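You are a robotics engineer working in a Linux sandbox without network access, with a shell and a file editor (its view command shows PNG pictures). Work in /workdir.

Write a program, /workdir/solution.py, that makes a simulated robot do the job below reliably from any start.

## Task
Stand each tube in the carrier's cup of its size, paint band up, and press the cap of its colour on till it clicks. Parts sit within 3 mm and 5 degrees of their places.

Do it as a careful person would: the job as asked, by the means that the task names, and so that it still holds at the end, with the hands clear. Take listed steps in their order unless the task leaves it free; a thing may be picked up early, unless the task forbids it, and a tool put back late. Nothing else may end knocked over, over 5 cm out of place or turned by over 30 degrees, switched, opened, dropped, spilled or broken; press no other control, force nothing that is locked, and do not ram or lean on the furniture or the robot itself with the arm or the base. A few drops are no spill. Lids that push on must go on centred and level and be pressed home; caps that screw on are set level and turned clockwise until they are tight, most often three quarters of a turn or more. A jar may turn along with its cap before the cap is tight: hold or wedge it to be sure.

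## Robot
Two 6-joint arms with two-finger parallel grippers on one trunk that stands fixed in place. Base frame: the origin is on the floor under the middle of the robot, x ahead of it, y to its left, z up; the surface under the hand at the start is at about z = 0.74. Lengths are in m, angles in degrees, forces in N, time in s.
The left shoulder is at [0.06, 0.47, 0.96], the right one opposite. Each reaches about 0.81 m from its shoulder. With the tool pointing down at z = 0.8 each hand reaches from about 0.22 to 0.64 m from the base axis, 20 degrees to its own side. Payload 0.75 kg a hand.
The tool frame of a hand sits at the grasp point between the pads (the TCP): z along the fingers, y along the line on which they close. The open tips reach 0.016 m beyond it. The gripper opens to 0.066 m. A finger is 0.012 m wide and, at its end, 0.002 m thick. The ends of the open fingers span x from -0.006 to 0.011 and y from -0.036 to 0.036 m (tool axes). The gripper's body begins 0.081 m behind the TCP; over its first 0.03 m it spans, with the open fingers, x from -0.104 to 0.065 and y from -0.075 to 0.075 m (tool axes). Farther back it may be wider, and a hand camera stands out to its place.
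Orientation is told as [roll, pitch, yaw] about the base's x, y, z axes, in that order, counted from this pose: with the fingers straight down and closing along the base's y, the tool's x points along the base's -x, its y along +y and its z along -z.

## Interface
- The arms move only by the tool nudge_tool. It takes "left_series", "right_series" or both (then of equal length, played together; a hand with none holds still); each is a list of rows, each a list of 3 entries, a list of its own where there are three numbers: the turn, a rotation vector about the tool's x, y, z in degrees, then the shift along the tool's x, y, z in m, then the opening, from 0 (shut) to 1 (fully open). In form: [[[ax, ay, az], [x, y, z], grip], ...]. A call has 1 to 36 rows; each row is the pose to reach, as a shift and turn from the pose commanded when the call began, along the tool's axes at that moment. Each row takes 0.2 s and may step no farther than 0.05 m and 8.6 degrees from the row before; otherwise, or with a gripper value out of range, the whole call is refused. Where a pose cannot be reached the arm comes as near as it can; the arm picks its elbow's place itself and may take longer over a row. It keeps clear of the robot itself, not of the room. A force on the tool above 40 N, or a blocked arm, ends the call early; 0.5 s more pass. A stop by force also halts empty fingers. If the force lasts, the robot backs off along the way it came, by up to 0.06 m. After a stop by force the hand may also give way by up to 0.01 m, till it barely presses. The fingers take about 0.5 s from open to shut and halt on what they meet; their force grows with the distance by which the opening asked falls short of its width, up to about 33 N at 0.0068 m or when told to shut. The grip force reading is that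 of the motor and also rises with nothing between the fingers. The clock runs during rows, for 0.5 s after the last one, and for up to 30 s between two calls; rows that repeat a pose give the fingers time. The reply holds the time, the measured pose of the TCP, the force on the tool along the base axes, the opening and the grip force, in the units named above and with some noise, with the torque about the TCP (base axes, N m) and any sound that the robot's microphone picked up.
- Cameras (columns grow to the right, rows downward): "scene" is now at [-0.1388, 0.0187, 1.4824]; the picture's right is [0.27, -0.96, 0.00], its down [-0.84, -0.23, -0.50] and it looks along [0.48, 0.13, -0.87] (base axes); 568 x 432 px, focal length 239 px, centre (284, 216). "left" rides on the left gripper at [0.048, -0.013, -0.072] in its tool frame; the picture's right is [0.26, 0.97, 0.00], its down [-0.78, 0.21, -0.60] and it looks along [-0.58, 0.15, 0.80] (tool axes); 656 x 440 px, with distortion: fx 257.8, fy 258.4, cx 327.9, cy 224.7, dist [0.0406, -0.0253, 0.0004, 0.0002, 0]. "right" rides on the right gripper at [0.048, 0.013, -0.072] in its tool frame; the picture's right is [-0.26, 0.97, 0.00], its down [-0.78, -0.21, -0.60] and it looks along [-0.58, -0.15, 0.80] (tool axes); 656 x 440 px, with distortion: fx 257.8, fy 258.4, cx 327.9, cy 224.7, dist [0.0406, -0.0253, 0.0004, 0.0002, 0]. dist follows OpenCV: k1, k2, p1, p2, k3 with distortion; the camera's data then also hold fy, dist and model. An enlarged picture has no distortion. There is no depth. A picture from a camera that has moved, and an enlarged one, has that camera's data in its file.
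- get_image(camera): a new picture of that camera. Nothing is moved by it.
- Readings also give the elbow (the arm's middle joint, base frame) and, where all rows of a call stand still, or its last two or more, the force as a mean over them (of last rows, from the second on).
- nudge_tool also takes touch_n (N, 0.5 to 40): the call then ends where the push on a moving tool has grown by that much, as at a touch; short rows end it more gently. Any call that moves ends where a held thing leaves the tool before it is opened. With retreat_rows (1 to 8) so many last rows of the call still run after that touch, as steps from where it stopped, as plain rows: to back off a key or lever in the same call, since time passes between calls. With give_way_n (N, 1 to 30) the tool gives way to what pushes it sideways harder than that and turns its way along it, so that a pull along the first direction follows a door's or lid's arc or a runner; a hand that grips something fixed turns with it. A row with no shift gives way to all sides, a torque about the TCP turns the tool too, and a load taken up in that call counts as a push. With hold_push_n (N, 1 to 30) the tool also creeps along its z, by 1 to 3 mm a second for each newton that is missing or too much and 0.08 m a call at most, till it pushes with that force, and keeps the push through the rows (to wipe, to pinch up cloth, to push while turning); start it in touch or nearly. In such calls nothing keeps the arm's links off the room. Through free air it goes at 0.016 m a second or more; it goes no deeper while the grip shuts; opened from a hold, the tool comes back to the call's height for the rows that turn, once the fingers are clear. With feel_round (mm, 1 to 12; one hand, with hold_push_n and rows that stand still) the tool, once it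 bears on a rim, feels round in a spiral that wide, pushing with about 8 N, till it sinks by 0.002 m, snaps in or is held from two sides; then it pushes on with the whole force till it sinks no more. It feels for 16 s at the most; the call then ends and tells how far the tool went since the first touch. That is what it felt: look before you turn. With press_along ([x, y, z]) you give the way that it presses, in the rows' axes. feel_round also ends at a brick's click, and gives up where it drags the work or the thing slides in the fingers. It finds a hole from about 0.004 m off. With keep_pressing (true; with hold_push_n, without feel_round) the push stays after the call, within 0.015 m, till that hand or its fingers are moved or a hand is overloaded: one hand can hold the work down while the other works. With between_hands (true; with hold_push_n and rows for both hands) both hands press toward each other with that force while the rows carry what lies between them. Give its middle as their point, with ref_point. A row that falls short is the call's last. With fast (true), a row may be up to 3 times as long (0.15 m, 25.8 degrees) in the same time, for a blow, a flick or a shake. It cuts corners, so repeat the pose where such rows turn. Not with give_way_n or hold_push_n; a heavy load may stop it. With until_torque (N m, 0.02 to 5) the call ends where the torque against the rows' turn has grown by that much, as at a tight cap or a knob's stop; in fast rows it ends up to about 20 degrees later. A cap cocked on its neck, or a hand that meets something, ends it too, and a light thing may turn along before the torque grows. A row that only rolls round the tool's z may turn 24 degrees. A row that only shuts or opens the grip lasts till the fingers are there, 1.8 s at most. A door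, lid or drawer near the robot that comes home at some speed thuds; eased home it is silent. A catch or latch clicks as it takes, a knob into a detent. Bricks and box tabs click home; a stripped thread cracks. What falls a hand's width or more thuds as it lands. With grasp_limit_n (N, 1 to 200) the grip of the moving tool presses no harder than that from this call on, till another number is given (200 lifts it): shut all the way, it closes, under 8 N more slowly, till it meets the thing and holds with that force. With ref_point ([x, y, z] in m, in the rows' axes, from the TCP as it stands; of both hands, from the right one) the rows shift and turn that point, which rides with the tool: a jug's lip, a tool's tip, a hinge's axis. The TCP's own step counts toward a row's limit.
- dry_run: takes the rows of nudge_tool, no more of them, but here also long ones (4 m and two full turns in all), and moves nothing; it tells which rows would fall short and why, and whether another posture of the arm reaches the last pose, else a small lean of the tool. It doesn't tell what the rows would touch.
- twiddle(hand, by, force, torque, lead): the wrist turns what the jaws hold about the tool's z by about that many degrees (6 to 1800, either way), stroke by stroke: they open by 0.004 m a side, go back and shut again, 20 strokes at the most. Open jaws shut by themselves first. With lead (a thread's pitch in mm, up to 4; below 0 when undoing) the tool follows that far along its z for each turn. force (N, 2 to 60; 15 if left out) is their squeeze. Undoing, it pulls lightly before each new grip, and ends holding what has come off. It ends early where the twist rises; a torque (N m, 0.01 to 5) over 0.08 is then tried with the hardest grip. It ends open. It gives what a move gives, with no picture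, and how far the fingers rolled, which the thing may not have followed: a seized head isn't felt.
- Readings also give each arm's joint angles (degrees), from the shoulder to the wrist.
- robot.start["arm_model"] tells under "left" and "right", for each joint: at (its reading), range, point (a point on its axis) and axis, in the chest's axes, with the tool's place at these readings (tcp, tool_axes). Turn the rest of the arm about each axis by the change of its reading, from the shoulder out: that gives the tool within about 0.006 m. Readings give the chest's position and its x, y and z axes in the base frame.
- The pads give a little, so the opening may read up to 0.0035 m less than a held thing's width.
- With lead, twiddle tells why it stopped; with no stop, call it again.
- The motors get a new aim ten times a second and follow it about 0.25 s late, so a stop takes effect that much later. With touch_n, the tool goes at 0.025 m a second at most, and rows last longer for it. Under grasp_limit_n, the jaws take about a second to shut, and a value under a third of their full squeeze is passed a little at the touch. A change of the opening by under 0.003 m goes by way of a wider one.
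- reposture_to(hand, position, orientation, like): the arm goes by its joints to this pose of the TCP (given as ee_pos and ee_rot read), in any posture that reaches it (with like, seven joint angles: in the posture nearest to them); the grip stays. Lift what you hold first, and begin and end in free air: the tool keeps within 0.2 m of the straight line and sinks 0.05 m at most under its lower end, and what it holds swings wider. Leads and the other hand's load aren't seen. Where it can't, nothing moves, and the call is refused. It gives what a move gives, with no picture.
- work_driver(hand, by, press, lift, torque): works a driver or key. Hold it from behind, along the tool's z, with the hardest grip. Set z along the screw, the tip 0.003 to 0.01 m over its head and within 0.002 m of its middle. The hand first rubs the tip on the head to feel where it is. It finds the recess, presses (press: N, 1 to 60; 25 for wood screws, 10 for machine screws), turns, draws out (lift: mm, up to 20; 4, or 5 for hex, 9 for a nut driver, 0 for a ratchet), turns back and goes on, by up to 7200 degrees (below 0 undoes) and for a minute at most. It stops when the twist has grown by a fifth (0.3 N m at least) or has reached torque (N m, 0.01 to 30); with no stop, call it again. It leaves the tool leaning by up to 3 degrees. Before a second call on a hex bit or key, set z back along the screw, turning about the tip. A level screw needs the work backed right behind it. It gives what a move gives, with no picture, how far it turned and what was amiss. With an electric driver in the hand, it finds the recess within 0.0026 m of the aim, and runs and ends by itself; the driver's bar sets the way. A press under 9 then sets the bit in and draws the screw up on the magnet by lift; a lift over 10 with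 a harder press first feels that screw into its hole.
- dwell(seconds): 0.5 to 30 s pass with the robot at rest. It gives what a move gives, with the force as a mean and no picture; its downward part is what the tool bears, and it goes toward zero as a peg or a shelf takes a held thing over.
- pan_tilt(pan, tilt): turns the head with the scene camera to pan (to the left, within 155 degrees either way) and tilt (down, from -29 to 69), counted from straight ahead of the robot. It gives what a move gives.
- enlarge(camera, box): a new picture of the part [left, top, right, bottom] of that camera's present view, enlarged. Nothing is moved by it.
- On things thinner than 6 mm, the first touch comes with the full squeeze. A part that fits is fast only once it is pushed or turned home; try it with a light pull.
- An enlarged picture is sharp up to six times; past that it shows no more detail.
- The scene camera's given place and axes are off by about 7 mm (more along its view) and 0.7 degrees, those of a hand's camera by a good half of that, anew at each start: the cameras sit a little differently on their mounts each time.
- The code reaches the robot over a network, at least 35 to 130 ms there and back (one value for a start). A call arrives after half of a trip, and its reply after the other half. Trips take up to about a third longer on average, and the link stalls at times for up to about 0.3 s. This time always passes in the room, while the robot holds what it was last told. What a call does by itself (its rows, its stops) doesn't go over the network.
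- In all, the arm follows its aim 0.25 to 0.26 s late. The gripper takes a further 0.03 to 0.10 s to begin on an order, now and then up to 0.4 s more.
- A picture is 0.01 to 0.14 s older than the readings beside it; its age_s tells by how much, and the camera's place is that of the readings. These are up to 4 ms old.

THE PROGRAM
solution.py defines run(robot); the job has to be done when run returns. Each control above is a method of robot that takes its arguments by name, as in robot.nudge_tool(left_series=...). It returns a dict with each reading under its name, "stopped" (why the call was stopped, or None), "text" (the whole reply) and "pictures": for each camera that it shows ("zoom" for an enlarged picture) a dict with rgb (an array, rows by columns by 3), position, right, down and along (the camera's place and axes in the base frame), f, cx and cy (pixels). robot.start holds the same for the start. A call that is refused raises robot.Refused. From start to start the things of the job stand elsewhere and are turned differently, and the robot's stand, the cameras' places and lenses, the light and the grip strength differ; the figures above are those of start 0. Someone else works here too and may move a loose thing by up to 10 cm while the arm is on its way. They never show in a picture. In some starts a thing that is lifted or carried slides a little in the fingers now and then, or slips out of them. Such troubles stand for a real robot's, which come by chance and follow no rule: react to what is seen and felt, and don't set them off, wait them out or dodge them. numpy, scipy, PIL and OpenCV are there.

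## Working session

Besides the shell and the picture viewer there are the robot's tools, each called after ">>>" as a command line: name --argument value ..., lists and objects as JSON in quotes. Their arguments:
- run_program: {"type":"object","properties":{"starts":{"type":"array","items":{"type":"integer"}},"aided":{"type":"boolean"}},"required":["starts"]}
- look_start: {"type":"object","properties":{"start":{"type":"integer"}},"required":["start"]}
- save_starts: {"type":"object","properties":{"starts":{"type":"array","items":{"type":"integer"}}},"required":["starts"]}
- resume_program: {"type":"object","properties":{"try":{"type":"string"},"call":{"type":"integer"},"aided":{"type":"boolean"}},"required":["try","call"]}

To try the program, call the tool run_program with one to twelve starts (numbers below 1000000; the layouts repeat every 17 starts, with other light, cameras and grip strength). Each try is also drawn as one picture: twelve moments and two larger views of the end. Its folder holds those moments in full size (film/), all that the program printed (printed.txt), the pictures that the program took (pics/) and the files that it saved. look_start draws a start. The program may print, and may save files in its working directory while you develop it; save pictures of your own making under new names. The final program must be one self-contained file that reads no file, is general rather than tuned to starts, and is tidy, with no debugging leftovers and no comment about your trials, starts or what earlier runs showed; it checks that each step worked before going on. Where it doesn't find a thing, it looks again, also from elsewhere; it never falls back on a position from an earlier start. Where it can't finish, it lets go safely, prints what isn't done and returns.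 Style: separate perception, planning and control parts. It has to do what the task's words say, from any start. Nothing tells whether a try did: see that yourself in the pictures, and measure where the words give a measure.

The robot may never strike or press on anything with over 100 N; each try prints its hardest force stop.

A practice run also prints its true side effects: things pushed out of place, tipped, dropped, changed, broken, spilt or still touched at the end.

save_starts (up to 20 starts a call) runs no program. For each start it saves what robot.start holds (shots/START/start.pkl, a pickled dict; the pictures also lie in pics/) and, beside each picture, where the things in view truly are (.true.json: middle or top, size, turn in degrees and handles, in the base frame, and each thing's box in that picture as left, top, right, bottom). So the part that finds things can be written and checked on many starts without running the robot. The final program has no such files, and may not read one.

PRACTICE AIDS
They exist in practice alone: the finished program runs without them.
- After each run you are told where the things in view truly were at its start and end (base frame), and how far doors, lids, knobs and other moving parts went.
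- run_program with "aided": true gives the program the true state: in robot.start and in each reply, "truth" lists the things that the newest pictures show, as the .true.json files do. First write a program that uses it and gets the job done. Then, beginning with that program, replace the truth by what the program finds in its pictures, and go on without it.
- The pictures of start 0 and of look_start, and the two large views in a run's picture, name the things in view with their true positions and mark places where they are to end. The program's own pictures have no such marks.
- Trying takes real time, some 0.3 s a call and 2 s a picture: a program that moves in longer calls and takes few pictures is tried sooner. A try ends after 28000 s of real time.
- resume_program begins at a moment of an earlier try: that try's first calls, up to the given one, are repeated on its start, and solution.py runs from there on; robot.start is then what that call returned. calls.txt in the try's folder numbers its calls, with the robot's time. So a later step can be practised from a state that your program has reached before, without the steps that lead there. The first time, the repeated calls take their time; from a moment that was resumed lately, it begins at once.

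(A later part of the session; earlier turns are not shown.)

```bash
cd /workdir/dev; cat src/c_vision.py src/d_eyes.py
```

```text
# --------------------------------------------------------------------------
# Perception: fitting outlines to a picture
# --------------------------------------------------------------------------

def log_colour(rgb):
    return np.log(np.maximum(rgb, 0) + 20)


def tint_rise(change, tints):
    """How strongly a change of log colour looks like entering each tint."""
    steel = ~np.any(tints, axis=-1)
    return np.where(steel, length(change), np.sum(change * tints, axis=-1))


class View:
    """A picture with its lens; points are given in the camera's frame."""

    def __init__(self, camera, picture):
        self.node = ("camera", camera)
        self.rgb = np.asarray(picture["rgb"], np.float32)
        self.size = np.array(self.rgb.shape[1::-1])
        self.focal = np.array([picture["f"], picture.get("fy", picture["f"])])
        self.centre = np.array([picture["cx"], picture["cy"]]) - 0.5
        self.lens = picture.get("dist", np.zeros(5))
        self.smooth = cv2.GaussianBlur(self.rgb, (0, 0), 0.6)
        self.slope_maps = {}

    def project(self, points):
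        x, y = (points[..., i] / np.maximum(points[..., 2], 1e-3) for i in (0, 1))
        k1, k2, p1, p2, k3 = self.lens
        r2 = np.minimum(x * x + y * y, 2.6)
        gain = 1 + r2 * (k1 + r2 * (k2 + r2 * k3))
        bent = np.stack([x * gain + 2 * p1 * x * y + p2 * (r2 + 2 * x * x),
                         y * gain + p1 * (r2 + 2 * y * y) + 2 * p2 * x * y], axis=-1)
        return bent * self.focal + self.centre

    def shows(self, points, border=3):
        pixels = self.project(points)
        inside = np.all((pixels > border) & (pixels < self.size - 1 - border), axis=-1)
        return inside & (points[..., 2] > 0.01)

    def sample(self, pixels):
        return cv2.remap(self.smooth, pixels.astype(np.float32), None, cv2.INTER_CUBIC,
                         borderMode=cv2.BORDER_REPLICATE)

    def slopes(self, pixels, blur):
        """The step of log colour along the rows and the columns."""
        if blur not in self.slope_maps:
            soft = cv2.GaussianBlur(log_colour(self.rgb), (0, 0), blur)
            maps = 2.5 * blur * np.stack(np.gradient(soft, axis=(1, 0)), axis=2)
            maps[[0, -1]] = maps[:, [0, -1]] = 0
            self.slope_maps[blur] = maps
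        index = np.clip(np.rint(pixels).astype(int), 0, self.size - 1)
        return self.slope_maps[blur][index[..., 1], index[..., 0]]


class Trace:
    """The part of an outline that a view shows, in pixels."""

    def __init__(self, view, part, pose, hidden):
        whole = part.outline(inverse(pose)[:3, 3])
        outline = whole[view.shows(carry(pose, whole[:, :3]))]
        outline = outline[~hidden(pose, outline)]
        points, tangents, outwards, self.tints = np.split(outline, 4, axis=1)
        self.pixels = view.project(carry(pose, points))
        self.count, self.seen = len(points), len(points) / len(whole)
        gradient = np.stack([(view.project(carry(pose, points + step)) - self.pixels) / 1e-5
                             for step in 1e-5 * np.eye(3)], axis=-1)
        along = unit(np.einsum("nij,nj->ni", gradient, tangents))
        normals = along[:, ::-1] * (1, -1)
        ways = np.einsum("ni,nij,nj->n", normals, gradient, outwards)
        self.normals = normals * np.sign(ways)[:, None]
        self.motion = np.concatenate([gradient, np.cross(points[:, None], gradient)], axis=-1)
        self.scale = view.focal[0] / length(carry(pose, points))


class OutlineFit:
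    """Finds a part near where it is expected in a view."""

    LEAST_POINTS = 20
    TRIALS = 1200

    def __init__(self, view, part, hidden):
        self.view, self.part, self.hidden = view, part, hidden

    def trace(self, pose):
        return Trace(self.view, self.part, pose, self.hidden)

    def fit(self, pose, covariance):
        """The best match as a sighting, or None if too little is in view."""
        values, vectors = np.linalg.eigh(covariance)
        root = vectors * np.sqrt(np.maximum(values, 0))
        trace = self.trace(pose)
        if trace.count < self.LEAST_POINTS:
            return None
        steps = self.search(trace, root)
        for reach in (4.0, 2.5, 1.5):
            fitted = pose @ from_twist(root @ steps)
            trace = self.trace(fitted)
            if trace.count < self.LEAST_POINTS:
                return None
            reach *= max(1.0, np.median(trace.scale) / 4000)
            rows, offsets, near = self.match(trace, root, steps, reach)
            steps = steps + np.linalg.solve(root.T @ rows.T @ rows @ root + np.eye(6),
                                            root.T @ rows.T @ offsets - steps)
        basis, weights = np.linalg.qr(rows)
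        return Sighting(fitted, weights, basis.T @ offsets, trace.seen, np.mean(near), length(steps))

    def search(self, trace, root):
        """Try many poses from the covariance, on ever sharper edge maps."""
        some = np.unique(np.linspace(0, trace.count - 1, 90).astype(int))
        modes = trace.motion[some] @ root
        _, sizes, axes = np.linalg.svd(modes.reshape(-1, 6), full_matrices=False)
        sizes = sizes / np.sqrt(len(some)) + 1e-9
        random = np.random.default_rng(0)
        best, stride = np.zeros((1, 6)), 1.4 * sizes[0]
        while stride > 1.2:
            jumps = random.normal(size=(self.TRIALS, 6)) * np.minimum(1.4, stride / sizes)
            trials = np.vstack([best, np.resize(best, jumps.shape) + jumps @ axes])
            pixels = trace.pixels[some] + np.einsum("nij,kj->kni", modes, trials)
            blur = 2 ** int(np.clip(np.log2(stride / 3), 0, 3))
            slopes = self.view.slopes(pixels, blur)
            change = -np.einsum("knic,ni->knc", slopes, trace.normals[some])
            scores = np.mean(np.tanh(tint_rise(change, trace.tints[some]) / 0.4), axis=1)
            scores -= 0.004 * np.sum(trials ** 2, axis=1)
            best, stride = trials[np.argsort(-scores)[:20]], stride / 2.2
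        return best[0]

    def find_edges(self, trace, reach):
        """For each point, how far out along its normal the likeliest edge lies."""
        places = np.arange(-np.ceil(reach) - 2.5, np.ceil(reach) + 2.6, 0.5)
        across = trace.pixels[:, None] + places[:, None] * trace.normals[:, None]
        along = (trace.normals[:, ::-1] * (1, -1))[:, None]
        profile = np.mean([self.view.sample(across + k * along) for k in (-1, 0, 1)], axis=0)
        steep = length(profile[:, 5:-3] - profile[:, 3:-5])
        logs = log_colour(profile)
        rise = tint_rise(logs[:, 1:-9] - logs[:, 9:-1], trace.tints[:, None])
        before, here, after = steep[:, :-2], steep[:, 1:-1], steep[:, 2:]
        places = places[5:-5] + 0.25 * (before - after) / np.minimum(before - 2 * here + after, -1e-6)
        worth = np.tanh(rise / 0.4) * np.exp(-0.5 * (places / reach) ** 2)
        worth *= (here >= before) & (here > after) & (rise > 0.12) & (here > 3)
        index = np.arange(trace.count), np.argmax(worth, axis=1)
        return np.where(worth[index] > 0, places[index], 0), worth[index] > 0

    def match(self, trace, root, steps, reach):
        """Weighted equations for the twist that takes the trace onto the edges.

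        Stray edges count less, and an even swelling of the outline, which blur
        can cause, is partly put down to the picture.
        """
        offsets, found = self.find_edges(trace, reach)
        rows = np.einsum("ni,nij->nj", trace.normals, trace.motion)
        noise = np.hypot(0.45, 0.00015 * trace.scale)
        design = np.c_[rows @ root, np.full(trace.count, 0.3)]
        misses = offsets
        for _ in range(4):
            weights = found / noise / (1 + (misses / np.maximum(noise, reach / 3)) ** 2)
            weighted = design * weights[:, None]
            change = np.linalg.solve(weighted.T @ weighted + np.eye(7),
                                     weighted.T @ (offsets * weights) - np.r_[steps, 0])
            misses = offsets - design @ change
        weights = weights * 0.6
        swell = 0.3 * weights
        damping = (1 - 1 / np.sqrt(1 + swell @ swell)) / max(swell @ swell, 1e-9)
        equations = np.c_[rows, offsets] * weights[:, None]
        equations -= damping * np.outer(swell, swell @ equations)
        return equations[:, :6], equations[:, 6], found & (np.abs(misses) < 1.7 * noise)


# --------------------------------------------------------------------------
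# Perception: looking at the parts and searching for them
# --------------------------------------------------------------------------

FOUND, MISSING, HIDDEN = "found", "missing", "hidden"
WORK_AREA = np.array([[0.12, -0.62], [0.85, 0.62]])


def box_around(centre, size):
    return centre + size * np.array(list(itertools.product((-1, 1), repeat=3)))


class Eyes:
    """Takes pictures and corrects the belief with what they show."""

    GOOD_SHARE = 0.55
    WELL_SEEN = 0.3
    MOST_SURPRISE = 4.5
    MOST_ZOOM = 6
    LEEWAY = {"carrier": spreads(10, 10, 0, 0, 0, 4), "held": spreads(8, 1, 8, 1, 10, 1),
              "standing": spreads(1.5, 1.5, 3, 2, 2, 0), "loose": spreads(10, 10, 2, 0, 0, 6)}

    def __init__(self, rig, belief):
        self.rig, self.belief = rig, belief
        self.whole = {name: self.admit(name, picture)
                      for name, picture in rig.robot.start["pictures"].items()}

    def admit(self, camera, picture):
        self.belief.take_mount(camera, picture_pose(picture))
        return View(camera, picture)

    def take(self, camera, focus=None):
        """A view of the camera, enlarged around the focus points if any."""
        self.rig.come_to_rest()
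        if focus is None:
            return self.admit(camera, self.rig.picture(camera))
        whole = self.whole[camera]
        pixels = whole.project(carry(inverse(self.belief.pose(whole.node)), focus))
        low, high = (np.clip(ends, 0, whole.size) for ends in (pixels.min(0), pixels.max(0)))
        size = whole.size * np.clip(np.max((high - low) / whole.size), 1 / self.MOST_ZOOM, 1)
        corner = np.clip((low + high - size) / 2, 0, whole.size - size)
        box = [int(round(value)) for value in np.r_[corner, corner + size]]
        return self.admit(camera, self.rig.picture(camera, box))

    def hider(self, view, part):
        """A test of which points of the part's outline can't be made out."""
        belief = self.belief
        camera = belief.pose(view.node)
        eye = camera[:3, 3]
        balls = np.vstack([belief.arm_balls(side) for side in SIDES])
        balls[:, 3] += 0.02 * length(balls[:, :3] - eye)
        others = solids({other: pose for other, pose in belief.layout().items()
                         if other is not part})

        def hidden(pose, outline):
            pose = camera @ pose
            points = carry(pose, outline[:, :3])
            itself = Cylinders(part.cylinders(pose))
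            mask = (balls_hide(balls, eye, points) | others.hide(eye, points, 0.0004)
                    | itself.hide(eye, points, -0.0004))
            if isinstance(part, Carrier):
                black = np.all(outline[:, 9:] == TINTS["black"], axis=1)
                beside = carry(pose, outline[:, :3] + 0.002 * outline[:, 6:9])
                mask |= black & (itself.hide(eye, beside, 0, beyond=True)
                                 | balls_hide(balls, eye, beside, beyond=True))
            return mask

        return hidden

    def sight(self, view, part, leeway=None):
        pose, covariance = self.belief.expect(part, view.node)
        if leeway is not None:
            covariance = covariance + in_frame(leeway, self.belief.local[part][:3, :3])
        return OutlineFit(view, part, self.hider(view, part)).fit(pose, covariance)

    def convincing(self, sighting):
        return (sighting is not None and sighting.share > self.GOOD_SHARE
                and sighting.surprise < self.MOST_SURPRISE)

    def leeway(self, part):
        parent = self.belief.parent[part]
        return self.LEEWAY["carrier" if isinstance(part, Carrier) else "loose" if parent is None
                           else "held" if parent in SIDES else "standing"]

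    def find(self, view, part):
        """Look for a part where it should be, then a little way around."""
        sighting = self.sight(view, part)
        if sighting is None:
            return HIDDEN
        if not self.convincing(sighting):
            if sighting.seen < self.WELL_SEEN:
                return HIDDEN
            sighting = self.sight(view, part, self.leeway(part))
            if not self.convincing(sighting) or sighting.seen < self.WELL_SEEN:
                return MISSING
            self.belief.doubt(part, self.leeway(part))
        self.belief.fuse(part, view.node, sighting)
        return FOUND

    def look(self, camera, parts, focus=None):
        view = self.take(camera, focus)
        return {part: self.find(view, part) for part in parts if self.belief.knows(part)}


class Survey:
    """Finds the parts anywhere on the table with the scene camera."""

    SURE_SHARE = 0.7

    def __init__(self, eyes):
        self.eyes, self.belief = eyes, eyes.belief
        self.close_ups = []

    @property
    def camera(self):
        return self.belief.pose(("camera", "scene"))

    def halves(self):
        """Views of the right and of the left half of the table."""
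        return [self.eyes.take("scene", np.array([(x, y, TABLE) for x in WORK_AREA[:, 0]
                                                  for y in (0, edge)])) for edge in WORK_AREA[:, 1]]

    @staticmethod
    def grid(step):
        xs, ys = (np.arange(low, high, step) for low, high in WORK_AREA.T)
        return np.stack(np.meshgrid(xs, ys, indexing="ij"), axis=-1)

    def seen_from_above(self, step, height):
        """A map of the log colour at a height, with that of the table taken off."""
        places = self.grid(step)
        points = np.concatenate([places, np.full(places.shape[:-1] + (1,), height)], axis=-1)
        points = carry(inverse(self.camera), points)
        right, left = (view.sample(view.project(points)) for view in self.halves)
        colours = log_colour(np.where(self.halves[0].shows(points)[..., None], right, left))
        rows, columns = np.array(colours.shape[:2]) // 5
        return colours - np.median(colours[rows:-rows, columns:-columns], axis=(0, 1))

    def close_up(self, centre, size):
        for view in self.close_ups:
            if view.shows(carry(inverse(self.camera), box_around(centre, size))).all():
                return view
        self.close_ups.append(self.eyes.take("scene", box_around(centre, size + (0.01, 0.05, 0))))
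        return self.close_ups[-1]

    def view_of(self, part, pose):
        if isinstance(part, Carrier):
            return self.close_up(pose[:3, 3], np.abs(pose[:3, 0]) * 0.12 + (0.06, 0.06, 0.04))
        return self.close_up(pose[:3, 3], np.abs(pose[:3, 2]) * part.half + (0.04, 0.04, 0.02))

    def patches(self, colour, height, step=0.002):
        """The middles of patches of a colour, of the size of a band or a cap."""
        change = self.seen_from_above(step, height)
        rises = np.stack([change @ TINTS[name] for name in TUBE_RADII])
        own = change @ TINTS[colour]
        mask = (own > 0.45) & (own >= rises.max(axis=0) - 1e-6)
        _, _, stats, middles = cv2.connectedComponentsWithStats(mask.astype(np.uint8))
        sizes = stats[:, 2:4].max(axis=1) * step
        areas = stats[:, 4] * step ** 2
        chosen = [i for i in np.argsort(-areas) if areas[i] > 4e-5 and sizes[i] < 0.085]
        return [np.r_[WORK_AREA[0] + middles[i, ::-1] * step, height] for i in chosen[:5]]

    def carrier_guesses(self, carrier, step=0.004):
        """Poses at which four black spots in a row stand on a light plate."""
        grid = self.grid(step)
        dark = self.seen_from_above(step, TABLE + 0.027)
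        dark = cv2.blur(np.clip(dark @ TINTS["black"] / 0.9, 0, 1), (5, 5))
        light = self.seen_from_above(step, TABLE + carrier.floor)
        light = (light @ TINTS["grey"] > 0.2) & (light @ TINTS["black"] < 0.3)
        light = cv2.blur(light.astype(float), (3, 3))
        cups = np.array([(x, 0) for x in carrier.cups.values()])
        plate = np.array([(x, y) for x in np.linspace(-0.135, 0.135, 7) for y in (-0.038, 0.029)])

        def mean_at(image, middles, points):
            index = np.rint((middles[:, None] + points - WORK_AREA[0]) / step).astype(int)
            index = np.clip(index, 0, np.array(image.shape) - 1)
            return image[index[..., 0], index[..., 1]].mean(axis=1)

        spots = grid[(dark > 0.6) & (cv2.blur(light, (21, 21)) > 0.1)]
        guesses = []
        for heading in np.arange(0, 360, 4) * DEG if len(spots) else ():
            axes = rotation(0, 0, heading)
            turn = axes[:2, :2].T
            middles = spots - cups[2] @ turn
            scores = 2 * mean_at(dark, middles, cups @ turn) + mean_at(light, middles, plate @ turn)
            guesses.append((scores.max(), np.r_[middles[scores.argmax()], TABLE], axes))
        guesses.sort(key=lambda guess: -guess[0])
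        return [(pose_of(middle, axes), spreads(6, 6, 0.3, 0.1, 0.1, 3))
                for _, middle, axes in guesses[:8]]

    def cap_guesses(self, cap):
        return [(pose_of(spot), spreads(6, 6, 0.3, 0.3, 0.3, 0))
                for spot in self.free_patches(cap, TABLE + cap.half)]

    def tube_guesses(self, tube):
        guesses = []
        for spot in self.free_patches(tube, TABLE + tube.radius + 0.009):
            for heading in np.arange(0, 360, 30) * DEG:
                pose = lying(spot, heading) @ pose_of(-np.mean(tube.band) * UP)
                guesses.append((pose, spreads(9, 9, 8, 0.7, 0.7, 10)))
        return guesses

    def free_patches(self, part, height):
        """Patches of the part's colour that no other part accounts for."""
        spots = self.patches(part.colour, height)
        others = solids({other: pose for other, pose in self.belief.layout().items()
                         if getattr(other, "colour", None) == part.colour and other is not part})
        eye = self.camera[:3, 3]
        return [spot for spot in spots if not others.hide(eye, spot[None], 0.002, beyond=True)[0]]

    def confirm(self, part):
        """Whether a part is still about where it was thought to be."""
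        return self.belief.knows(part) and self.eyes.find(
            self.view_of(part, self.belief.pose(part)), part) != MISSING

    def search(self, part):
        """Try the guesses for a part and keep the one that fits best."""
        belief = self.belief
        belief.forget(part)
        guess = {Carrier: self.carrier_guesses, Cap: self.cap_guesses, Tube: self.tube_guesses}
        results = []
        for pose, covariance in guess[type(part)](part):
            view = self.view_of(part, pose)
            belief.hang(part, None, pose, covariance)
            sighting = self.eyes.sight(view, part)
            if sighting is not None and sighting.share > self.SURE_SHARE:
                results.append((sighting.share, view, sighting, covariance))
        belief.forget(part)
        if not results:
            return False
        _, view, sighting, covariance = max(results, key=lambda result: result[0])
        belief.hang(part, None, self.at_rest(part, belief.pose(view.node) @ sighting.pose),
                    covariance)
        belief.fuse(part, view.node, sighting)
        return True

    @staticmethod
    def at_rest(part, pose):
        """The nearest pose in which the part rests level."""
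        if isinstance(part, Tube):
            return righted(pose, unit(pose[:3, 2] * (1, 1, 0)))
        height = TABLE + (part.half if isinstance(part, Cap) else 0)
        return righted(shifted(pose, (height - pose[2, 3]) * UP))
```

```bash
cd /workdir/dev; cat src/e_plan.py src/f_control.py
```

```text
# --------------------------------------------------------------------------
# Planning
# --------------------------------------------------------------------------

Stance = namedtuple("Stance", "cost side grip q")


def cheapest(options):
    return min(options, key=lambda option: option.cost, default=Stance(np.inf, None, None, None))


def dearer(stance, extra):
    return stance._replace(cost=stance.cost + extra)


def grip_pose(slant, height, depth):
    """A part's pose in the tool frame.

    The fingers are slanted from its axis, meet it so high above its middle,
    and hold it so far beyond the tool's centre point.
    """
    axes = tool_axes(0, slant).T
    return pose_of((PAD_X, 0, depth) - height * axes[:, 2], axes)


def opening_for(part):
    return min(2 * part.radius + 0.02, FULL_OPENING)


class Planner:
    """Chooses grips, postures and paths; postures are true joint angles."""

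    LIFT = 0.06
    EASY, DETOUR = 8, 5
    LEAST_GAP = 0.004
    TRAVEL_GAP = 0.03
    ROOM = np.array([[0.0, -0.75, TABLE], [0.83, 0.75, 1.4]])

    def __init__(self, belief, carrier, tubes, caps):
        self.belief, self.chains = belief, belief.chains
        self.carrier, self.tubes, self.caps = carrier, tubes, caps
        self.unlucky = {side: np.zeros((0, 6)) for side in SIDES}
        self.pedestals = [np.r_[chain.shoulder[:2], TABLE + 0.05, UP, 0.05, 0.09]
                          for chain in self.chains.values()]

    # Single postures

    def obstacles(self, layout, without=()):
        kept = {part: pose for part, pose in layout.items()
                if part not in without and self.belief.parent.get(part) not in SIDES}
        return solids(kept, self.belief.fixtures + self.pedestals)

    def margin(self, side, q):
        return self.chains[side].margin(q - self.belief.errors[side][0])

    def strain(self, side, q):
        """How awkward a posture is: near a stop, straight, or like one that failed."""
        margin, wrist, elbow = self.margin(side, q) / DEG, abs(q[4]) / DEG, q[2] / DEG
        if margin < 2 or wrist < 10 or elbow < 22:
            return np.inf
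        return (max(0, 12 - margin) ** 2 / 50 + max(0, 28 - wrist) ** 2 / 120
                + max(0, 45 - elbow) ** 2 / 250 + 0.25 * abs(q[3]) + 0.05 * abs(q[5])
                + np.sum(np.exp(-(length(self.unlucky[side] - q) / (25 * DEG)) ** 2)))

    def avoid(self, side):
        self.unlucky[side] = np.vstack([self.unlucky[side], self.belief.true_joints(side)])

    def follow(self, side, q, tool):
        """The posture for a tool pose that lies nearest to a given one."""
        near = [posture + np.round((q - posture) / (2 * np.pi)) * 2 * np.pi
                for posture in self.chains[side].postures(tool)]
        best = min(near, key=lambda posture: length(posture - q), default=None)
        return best if best is not None and self.margin(side, best) > 0 else None

    def gap(self, side, q, opening, obstacles):
        fingers, body = self.chains[side].balls(q, opening)
        above_table = min(np.min(body[:, 2] - body[:, 3]),
                          np.min(fingers[:, 2] - fingers[:, 3]) + 0.02) - TABLE
        return min(obstacles.gap(np.vstack([fingers, body])), above_table)

    def stance(self, side, part, grip, pose, obstacles, way_out=UP):
        """The best posture that has the part at a pose and can draw back."""
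        tool, options = pose @ inverse(grip), []
        for q in self.chains[side].postures(tool):
            cost = self.strain(side, q)
            back = self.follow(side, q, shifted(tool, self.LIFT * way_out)) if cost < np.inf else None
            if back is None or np.max(np.abs(back - q)) > 45 * DEG:
                continue
            gap = min(self.gap(side, posture, opening_for(part), obstacles)
                      for posture in (q, (q + back) / 2, back))
            if gap > self.LEAST_GAP:
                cost += 0.3 * min(self.strain(side, back), 5) + 4 * max(0, 1 - gap / 0.025) ** 2
                options.append(Stance(cost, side, grip, q))
        return cheapest(options)

    def best_stance(self, side, part, grip, pose, obstacles):
        """The best stance among the ways round the part's axis."""
        if abs(pose[2, 2]) > 0.7:
            spins = [(0, angle) for angle in np.arange(0, 360, 10) * DEG]
        else:
            down = np.arctan2(-pose[2, 1], -pose[2, 0])
            spins = [(abs(roll) / 10, down + roll * DEG) for roll in (0, -10, 10, -20, 20)]
        return cheapest(dearer(self.stance(side, part, grip, spun(pose, angle), obstacles), extra)
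                        for extra, angle in spins)

    # Moving a part

    def grips(self, part, pose=pose_of(UP), height=0.017):
        """The grips worth trying for a part that lies at a pose, with their costs."""
        if isinstance(part, Cap):
            return [(abs(slant - 30) / 30, grip_pose(slant * DEG, 0.002, 0.009))
                    for slant in (0, 15, 30, 40, 48, 55)]
        depth = max(0.002, TABLE + 0.02 - pose[2, 3])
        return [(abs(slant - 72) / 15, grip_pose(slant * DEG, height, depth))
                for slant in (65, 72, 80, 90)]

    def home_of(self, part, layout):
        """The pose in which a part is to end."""
        carrier = self.carrier
        if isinstance(part, Tube):
            return layout[carrier] @ carrier.cup(part.colour, carrier.floor + part.half)
        tube = self.tubes[part.colour]
        return layout[tube] @ pose_of((tube.half - part.depth + part.half) * UP)

    def placing(self, side, part, grip, layout):
        without = (part, self.tubes[part.colour])
        return self.best_stance(side, part, grip, self.home_of(part, layout),
                                self.obstacles(layout, without))

    def best_placing(self, part, layout, sides=SIDES, **grip_options):
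        return cheapest(dearer(self.placing(side, part, grip, layout), extra) for side in sides
                        for extra, grip in self.grips(part, **grip_options))

    def picking(self, part, layout, onward, **grip_options):
        """The best stance for picking a part, given what each grip costs later on."""
        obstacles, options = self.obstacles(layout, (part,)), []
        for side in SIDES:
            for extra, grip in self.grips(part, layout[part], **grip_options):
                stance = self.best_stance(side, part, grip, layout[part], obstacles)
                if stance.cost < np.inf:
                    options.append(dearer(stance, extra + onward(side, grip).cost))
        return cheapest(options)

    def direct_picking(self, part, layout):
        return self.picking(part, layout, lambda side, grip: self.placing(side, part, grip, layout))

    def best_picking(self, part, layout):
        direct = self.direct_picking(part, layout)
        if direct.cost < self.EASY:
            return direct
        return cheapest([direct, self.picking(part, layout, self.passing_on(part, layout),
                                              height=-0.014)])

    def passing_on(self, part, layout):
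        """A function from a hand and its grip to the stance that passes the part on.

        A tube goes to the other hand, which grips it higher up; a cap goes to
        a place on the table from which it can be taken as it needs to be.
        """
        def to_other_hand(side, grip):
            height = inverse(grip)[2, 3] + 0.04
            place = self.best_placing(part, layout, [OTHER[side]], height=height)
            return dearer(place, self.DETOUR if height < part.half - 0.01 else np.inf)

        def to_table(side, grip):
            return cheapest(dearer(self.best_stance(side, part, grip, rest, obstacles),
                                   self.DETOUR + cost) for cost, rest in rests)

        if isinstance(part, Tube):
            return to_other_hand
        obstacles, rests = self.obstacles(layout, (part,)), self.rests(part, layout)
        return to_table

    def rests(self, cap, layout):
        """Roomy places on the table, with the cost of fitting the cap from there."""
        obstacles, rests = self.obstacles(layout, (cap,)), []
        spots = [np.array([x, y, TABLE + cap.half]) for x in np.arange(0.28, 0.61, 0.08)
                 for y in np.arange(-0.32, 0.33, 0.08)]
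        gaps = [obstacles.gap(np.r_[spot, 0][None]) for spot in spots]
        for i in np.argsort([0.3 * abs(spot[1]) - min(gap, 0.1) for spot, gap in zip(spots, gaps)]):
            if gaps[i] > 0.06 and len(rests) < 5:
                cost = self.direct_picking(cap, {**layout, cap: pose_of(spots[i])}).cost
                rests += [(cost, pose_of(spots[i]))] * (cost < np.inf)
        return rests

    def order(self, colours):
        """The order in which finished tubes are least in the way of the rest."""
        layout, costs = self.belief.layout(), {}

        def cost_of(colour, done):
            """Only the next cups on either side matter."""
            row = list(self.carrier.cups)
            done = frozenset(name for name in done if abs(row.index(name) - row.index(colour)) == 1)
            if (colour, done) not in costs:
                later = dict(layout)
                for name in done | {colour}:
                    later[self.tubes[name]] = self.home_of(self.tubes[name], later)
                    later[self.caps[name]] = self.home_of(self.caps[name], later)
                costs[colour, done] = sum(min(self.best_placing(part, later).cost, 100)
                                          for part in (self.tubes[colour], self.caps[colour]))
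            return costs[colour, done]

        return min(itertools.permutations(colours), key=lambda order: sum(
            cost_of(colour, order[:i]) for i, colour in enumerate(order)))

    def meeting(self, tube, giver, grip):
        """Stances for the giving and the taking hand, with the tube upright."""
        obstacles, options = self.obstacles(self.belief.layout()), []
        for x, turn, spread in itertools.product((0.36, 0.44), (-20, 0, 20), (50, 65, 80)):
            stances = []
            for side, hold in ((giver, self.belief.local[tube]), (OTHER[giver], grip)):
                heading = rotation(0, 0, (turn - self.chains[side].sign * spread) * DEG)
                fingers = inverse(hold)[:3, 2]
                pose = spun(pose_of((x, 0, 1.0), heading), -np.arctan2(fingers[1], fingers[0]))
                way_out = -pose[:3, :3] @ fingers
                stances.append(self.stance(side, tube, hold, pose, obstacles, way_out))
            options.append((sum(stance.cost for stance in stances) + (80 - spread) / 30, stances))
        cost, stances = min(options, key=lambda option: option[0])
        if cost == np.inf:
            raise Setback("the hands can't meet to pass the %s" % tube.name)
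        return stances

    # Looking and travelling

    def viewpoint(self, side, target, bearing, rise, distance, roll):
        """The postures that show a target in the free part of the hand's picture."""
        sight = tool_axes(bearing, np.pi / 2 - rise)[:, 2]
        axes = rotation(*sight * roll) @ tool_axes(bearing, np.pi / 2 - rise - 16 * DEG)
        eye = target - distance * sight
        tool = pose_of(eye - axes @ self.chains[side].camera[:3, 3], axes)
        return eye, [q for q in self.chains[side].postures(tool) if self.strain(side, q) < np.inf]

    def bearing(self, side, target):
        return np.arctan2(*(target - self.chains[side].shoulder)[1::-1])

    def calibration_postures(self, side, target):
        """A few very different postures from which the hand sees the target."""
        obstacles, postures = self.obstacles(self.belief.layout()), []
        for turn, rise, roll in ((0, 70, 0), (0, 65, 70), (35, 35, 0), (-35, 35, 0), (0, 65, -70)):
            for distance in (0.27, 0.31, 0.36, 0.42):
                _, options = self.viewpoint(side, target, self.bearing(side, target) + turn * DEG,
                                            rise * DEG, distance, roll * DEG)
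                options = [q for q in options if self.gap(side, q, FULL_OPENING, obstacles) > 0.055]
                if options:
                    postures.append(min(options, key=lambda q: self.strain(side, q)))
                    break
        return postures

    def watching(self, side, points, worker):
        """A posture that shows the points from across the working hand's way."""
        other, target = OTHER[side], points.mean(axis=0)
        obstacles = self.obstacles(self.belief.layout())
        standing = self.obstacles(self.belief.layout(), (self.carrier,))
        at_work = np.vstack(self.chains[other].balls(worker, FULL_OPENING))
        swept = np.vstack([at_work, at_work + (0, 0, 0.04, 0), self.belief.arm_balls(other)])
        across = self.chains[other].pose(worker)[:3, 1]
        options = []
        for turn, rise, distance, roll in itertools.product(
                np.arange(-90, 91, 15), (25, 38, 50), (0.24, 0.3, 0.38, 0.46), (0, -50, 50)):
            bearing = self.bearing(side, target) + turn * DEG
            eye, postures = self.viewpoint(side, target, bearing, rise * DEG, distance, roll * DEG)
            if postures:
                blocked = balls_hide(at_work, eye, points) | standing.hide(eye, points, 0.004)
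                cost = (10 * blocked.mean() + 6 * distance + abs(rise - 35) / 30
                        + 2 * (1 - abs(across[:2] @ (np.cos(bearing), np.sin(bearing)))))
                options += [Stance(cost + 0.5 * self.strain(side, q), side, None, q) for q in postures]
        for option in sorted(options, key=lambda option: option.cost):
            balls = np.vstack(self.chains[side].balls(option.q, FULL_OPENING))
            if min(self.gap(side, option.q, FULL_OPENING, obstacles), ball_gap(balls, swept)) > 0.04:
                return option.q
        return None

    def parked(self, side):
        chain = self.chains[side]
        place = chain.shoulder + (0.24, 0.08 * chain.sign, 0.06)
        return chain.postures(pose_of(place, tool_axes(self.bearing(side, place), 0)))[0]

    def travel_gap(self, side):
        """A function that tells how much room a posture leaves the arm and its load."""
        belief, chain = self.belief, self.chains[side]
        obstacles, other = self.obstacles(belief.layout()), belief.arm_balls(OTHER[side])
        held, foreign = belief.held_by(side), belief.held_by(OTHER[side])
        load = carry_balls(belief.local[held], held.balls()) if held else np.zeros((0, 4))
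        if foreign:
            other = np.vstack([other, carry_balls(belief.pose(foreign), foreign.balls())])

        def gap(q):
            tool = chain.pose(q)
            balls = np.vstack(chain.balls(q, belief.openings[side]) + (carry_balls(tool, load),))
            walls = min(np.min(tool[:3, 3] - self.ROOM[0]), np.min(self.ROOM[1] - tool[:3, 3]))
            return min(obstacles.gap(balls), ball_gap(balls, other), walls,
                       np.min(balls[:, 2] - balls[:, 3]) - TABLE)

        return gap

    def route(self, side, goal):
        """Postures to pass through, in straight lines of the joints, to the goal."""
        chain, start, gap = self.chains[side], self.belief.true_joints(side), self.travel_gap(side)
        ends = [(chain.pose(q)[:3, 3], gap(q) - 0.003) for q in (start, goal)]

        def needed(q):
            place = chain.pose(q)[:3, 3]
            return min([self.TRAVEL_GAP] + [room + 0.1 * length(place - end) for end, room in ends])

        def clear(path):
            for a, b in zip(path, path[1:]):
                count = int(np.max(np.abs(b - a)) / (3 * DEG)) + 2
                if any(gap(q) < needed(q) for q in np.linspace(a, b, count)):
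                    return False
            return True

        def raised(q, rise):
            above = self.follow(side, q, shifted(chain.pose(q), rise * UP)) if rise else None
            return [] if above is None else [above]

        rises = sorted(itertools.product((0, 0.05, 0.1, 0.15), repeat=2), key=sum)
        random = np.random.default_rng(0)
        for attempt in range(20 * len(rises)):
            first, last = rises[attempt % len(rises)]
            detour = []
            if attempt >= len(rises):
                middle = (start + goal) / 2 + random.normal(size=6) * (0.25, 0.2, 0.25, 0.4, 0.4, 0.4)
                detour = [np.clip(middle - (0, 0.35, 0, 0, 0, 0), chain.low + 0.1, chain.high - 0.1)]
            path = [start] + raised(start, first) + detour + raised(goal, last) + [goal]
            if clear(path):
                return path[1:]
        raise Setback("there is no free way for the %s arm" % side)


# --------------------------------------------------------------------------
# Control
# --------------------------------------------------------------------------

class Rig:
    """The link to the robot; every reply is passed on to the arms."""

    def __init__(self, robot, belief):
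        self.robot, self.at_rest, self.clicks = robot, True, 0
        self.arms = {side: Arm(self, belief, side) for side in SIDES}
        self.read(robot.start)

    def read(self, reply):
        for arm in self.arms.values():
            arm.read(reply)

    def call(self, name, **arguments):
        try:
            return getattr(self.robot, name)(**arguments)
        except self.robot.Refused as refusal:
            raise Setback("%s was refused: %s" % (name, refusal)) from refusal

    def move(self, name, **arguments):
        reply = self.call(name, **arguments)
        self.at_rest = False
        self.clicks += any(word in str(reply.get("heard")) for word in ("snap", "click"))
        self.read(reply)
        return reply

    def come_to_rest(self):
        if not self.at_rest:
            self.move("dwell", seconds=0.8)
            self.at_rest = True

    def picture(self, camera, box=None):
        if box is None:
            return self.call("get_image", camera=camera)["pictures"][camera]
        return self.call("enlarge", camera=camera, box=box)["pictures"]["zoom"]


class Arm:
    """Drives one arm.  A joint sags under gravity and sticks within a band
    of its aim, so the aim is set that far ahead; what is left over is learnt
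    from step to step, for each way that the joint turns.
    """

    SAG = np.array([0, 0.166, 0.16, 0.48, 0.48, 0]) * DEG
    STICK = np.array([0.28, 0.10, 0.22, 0.12, 0.12, 0.2]) * DEG
    STICK_PER_TORQUE = np.array([0, 0.083, 0.035, 0, 0, 0]) * DEG
    NEGLIGIBLE = np.array([0.03, 0.04, 0.05, 0.15, 0.1, 0.3]) * DEG
    LONGEST_STRIDE = 24 * DEG

    def __init__(self, rig, belief, side):
        self.rig, self.belief, self.side = rig, belief, side
        self.chain = belief.chains[side]
        self.q, self.aim, self.width = None, None, FULL_OPENING
        self.trims, self.opening = np.zeros((2, 6)), 1.0

    def read(self, reply):
        """The joint angles, refined by the finer reading of the tool's pose."""
        q = np.delete(reply[self.side + "_joint angles"], 2) * DEG
        tool = self.chain.pose(q)
        weights = np.array([10, 10, 10, 1, 1, 1.0])
        rows = weights[:, None] * (adjoint(inverse(tool)) @ self.chain.jacobian(q))
        miss = weights * to_twist(inverse(tool) @ read_pose(reply, self.side))
        self.q = q + np.linalg.solve(rows.T @ rows + np.eye(6), rows.T @ miss)
        self.width = reply[self.side + "_gripper_width"]
        self.belief.take_reading(self.side, self.q, self.width)

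    def send(self, aim):
        """Aim the joints; close to the other hand, only the tool can be aimed."""
        aim = np.clip(aim, self.chain.low + 0.2 * DEG, self.chain.high - 0.2 * DEG)
        tool = self.chain.pose(aim)
        angles = Rotation.from_matrix(tool[:3, :3] @ FINGERS_DOWN).as_euler("xyz", degrees=True)
        try:
            reply = self.rig.move("reposture_to", hand=self.side, position=tool[:3, 3].tolist(),
                                  orientation=angles.tolist(),
                                  like=np.insert(aim / DEG, 2, 0.0).tolist())
        except Setback:
            start = self.resting_aim() if self.aim is None else self.aim
            count = min(int(np.max(np.abs(aim - start)) / (1.5 * DEG)) + 2, 36)
            back = inverse(self.chain.pose(start))
            reply = self.nudge([to_twist(back @ self.chain.pose(q))
                                for q in np.linspace(start, aim, count + 1)[1:]])
        self.aim = aim
        self.check(reply)

    def nudge(self, twists, **options):
        series = [[(twist[3:] / DEG).tolist(), twist[:3].tolist(), self.opening] for twist in twists]
        return self.rig.move("nudge_tool", **{self.side + "_series": series}, **options)

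    def check(self, reply):
        if reply["stopped"]:
            self.aim = None
            raise Setback("the %s arm was stopped: %s" % (self.side, reply["stopped"]))

    def play(self, q):
        """The middle and the half width of the band in which the joints stick."""
        torques = self.belief.torques(self.side, q)
        return -self.SAG * torques, self.STICK + self.STICK_PER_TORQUE * np.abs(torques)

    def step(self, posture, learn=True):
        """One move toward a true posture."""
        goal = posture - self.belief.joint_error(self.side, posture)
        change = goal - self.q
        way = (change > 0).astype(int), np.arange(6)
        far = length(change) > 12 * DEG
        if far:
            self.trims *= 0.5
        sag, band = self.play(goal)
        aim = goal + sag + band * np.sign(change) + self.trims[way]
        moving = np.abs(change) > self.NEGLIGIBLE
        if self.aim is not None and not far:
            aim = np.where(moving, aim, self.aim)
        self.send(aim)
        if learn and not far:
            self.trims[way] += 0.6 * moving * (goal - self.q)
            self.trims = np.clip(self.trims, -0.6 * DEG, 0.6 * DEG)

    def travel(self, path):
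        start = self.belief.true_joints(self.side)
        for goal in path:
            count = int(np.max(np.abs(goal - start)) / self.LONGEST_STRIDE) + 1
            for posture in np.linspace(start, goal, count + 1)[1:]:
                self.step(posture, learn=False)
            start = goal

    def resting_aim(self):
        return self.q + self.play(self.q)[0]

    def relax(self):
        """Stop pushing: aim at where the arm is."""
        self.send(self.resting_aim())

    def set_fingers(self, width):
        self.opening = float(np.clip(width / FULL_OPENING, 0, 1))
        self.check(self.nudge(np.zeros((3, 6))))

    def press_down(self, force):
        down = -UP @ self.belief.pose(self.side)[:3, :3]
        self.nudge(np.zeros((8, 6)), hold_push_n=force, press_along=down.tolist())
        self.aim = None
```

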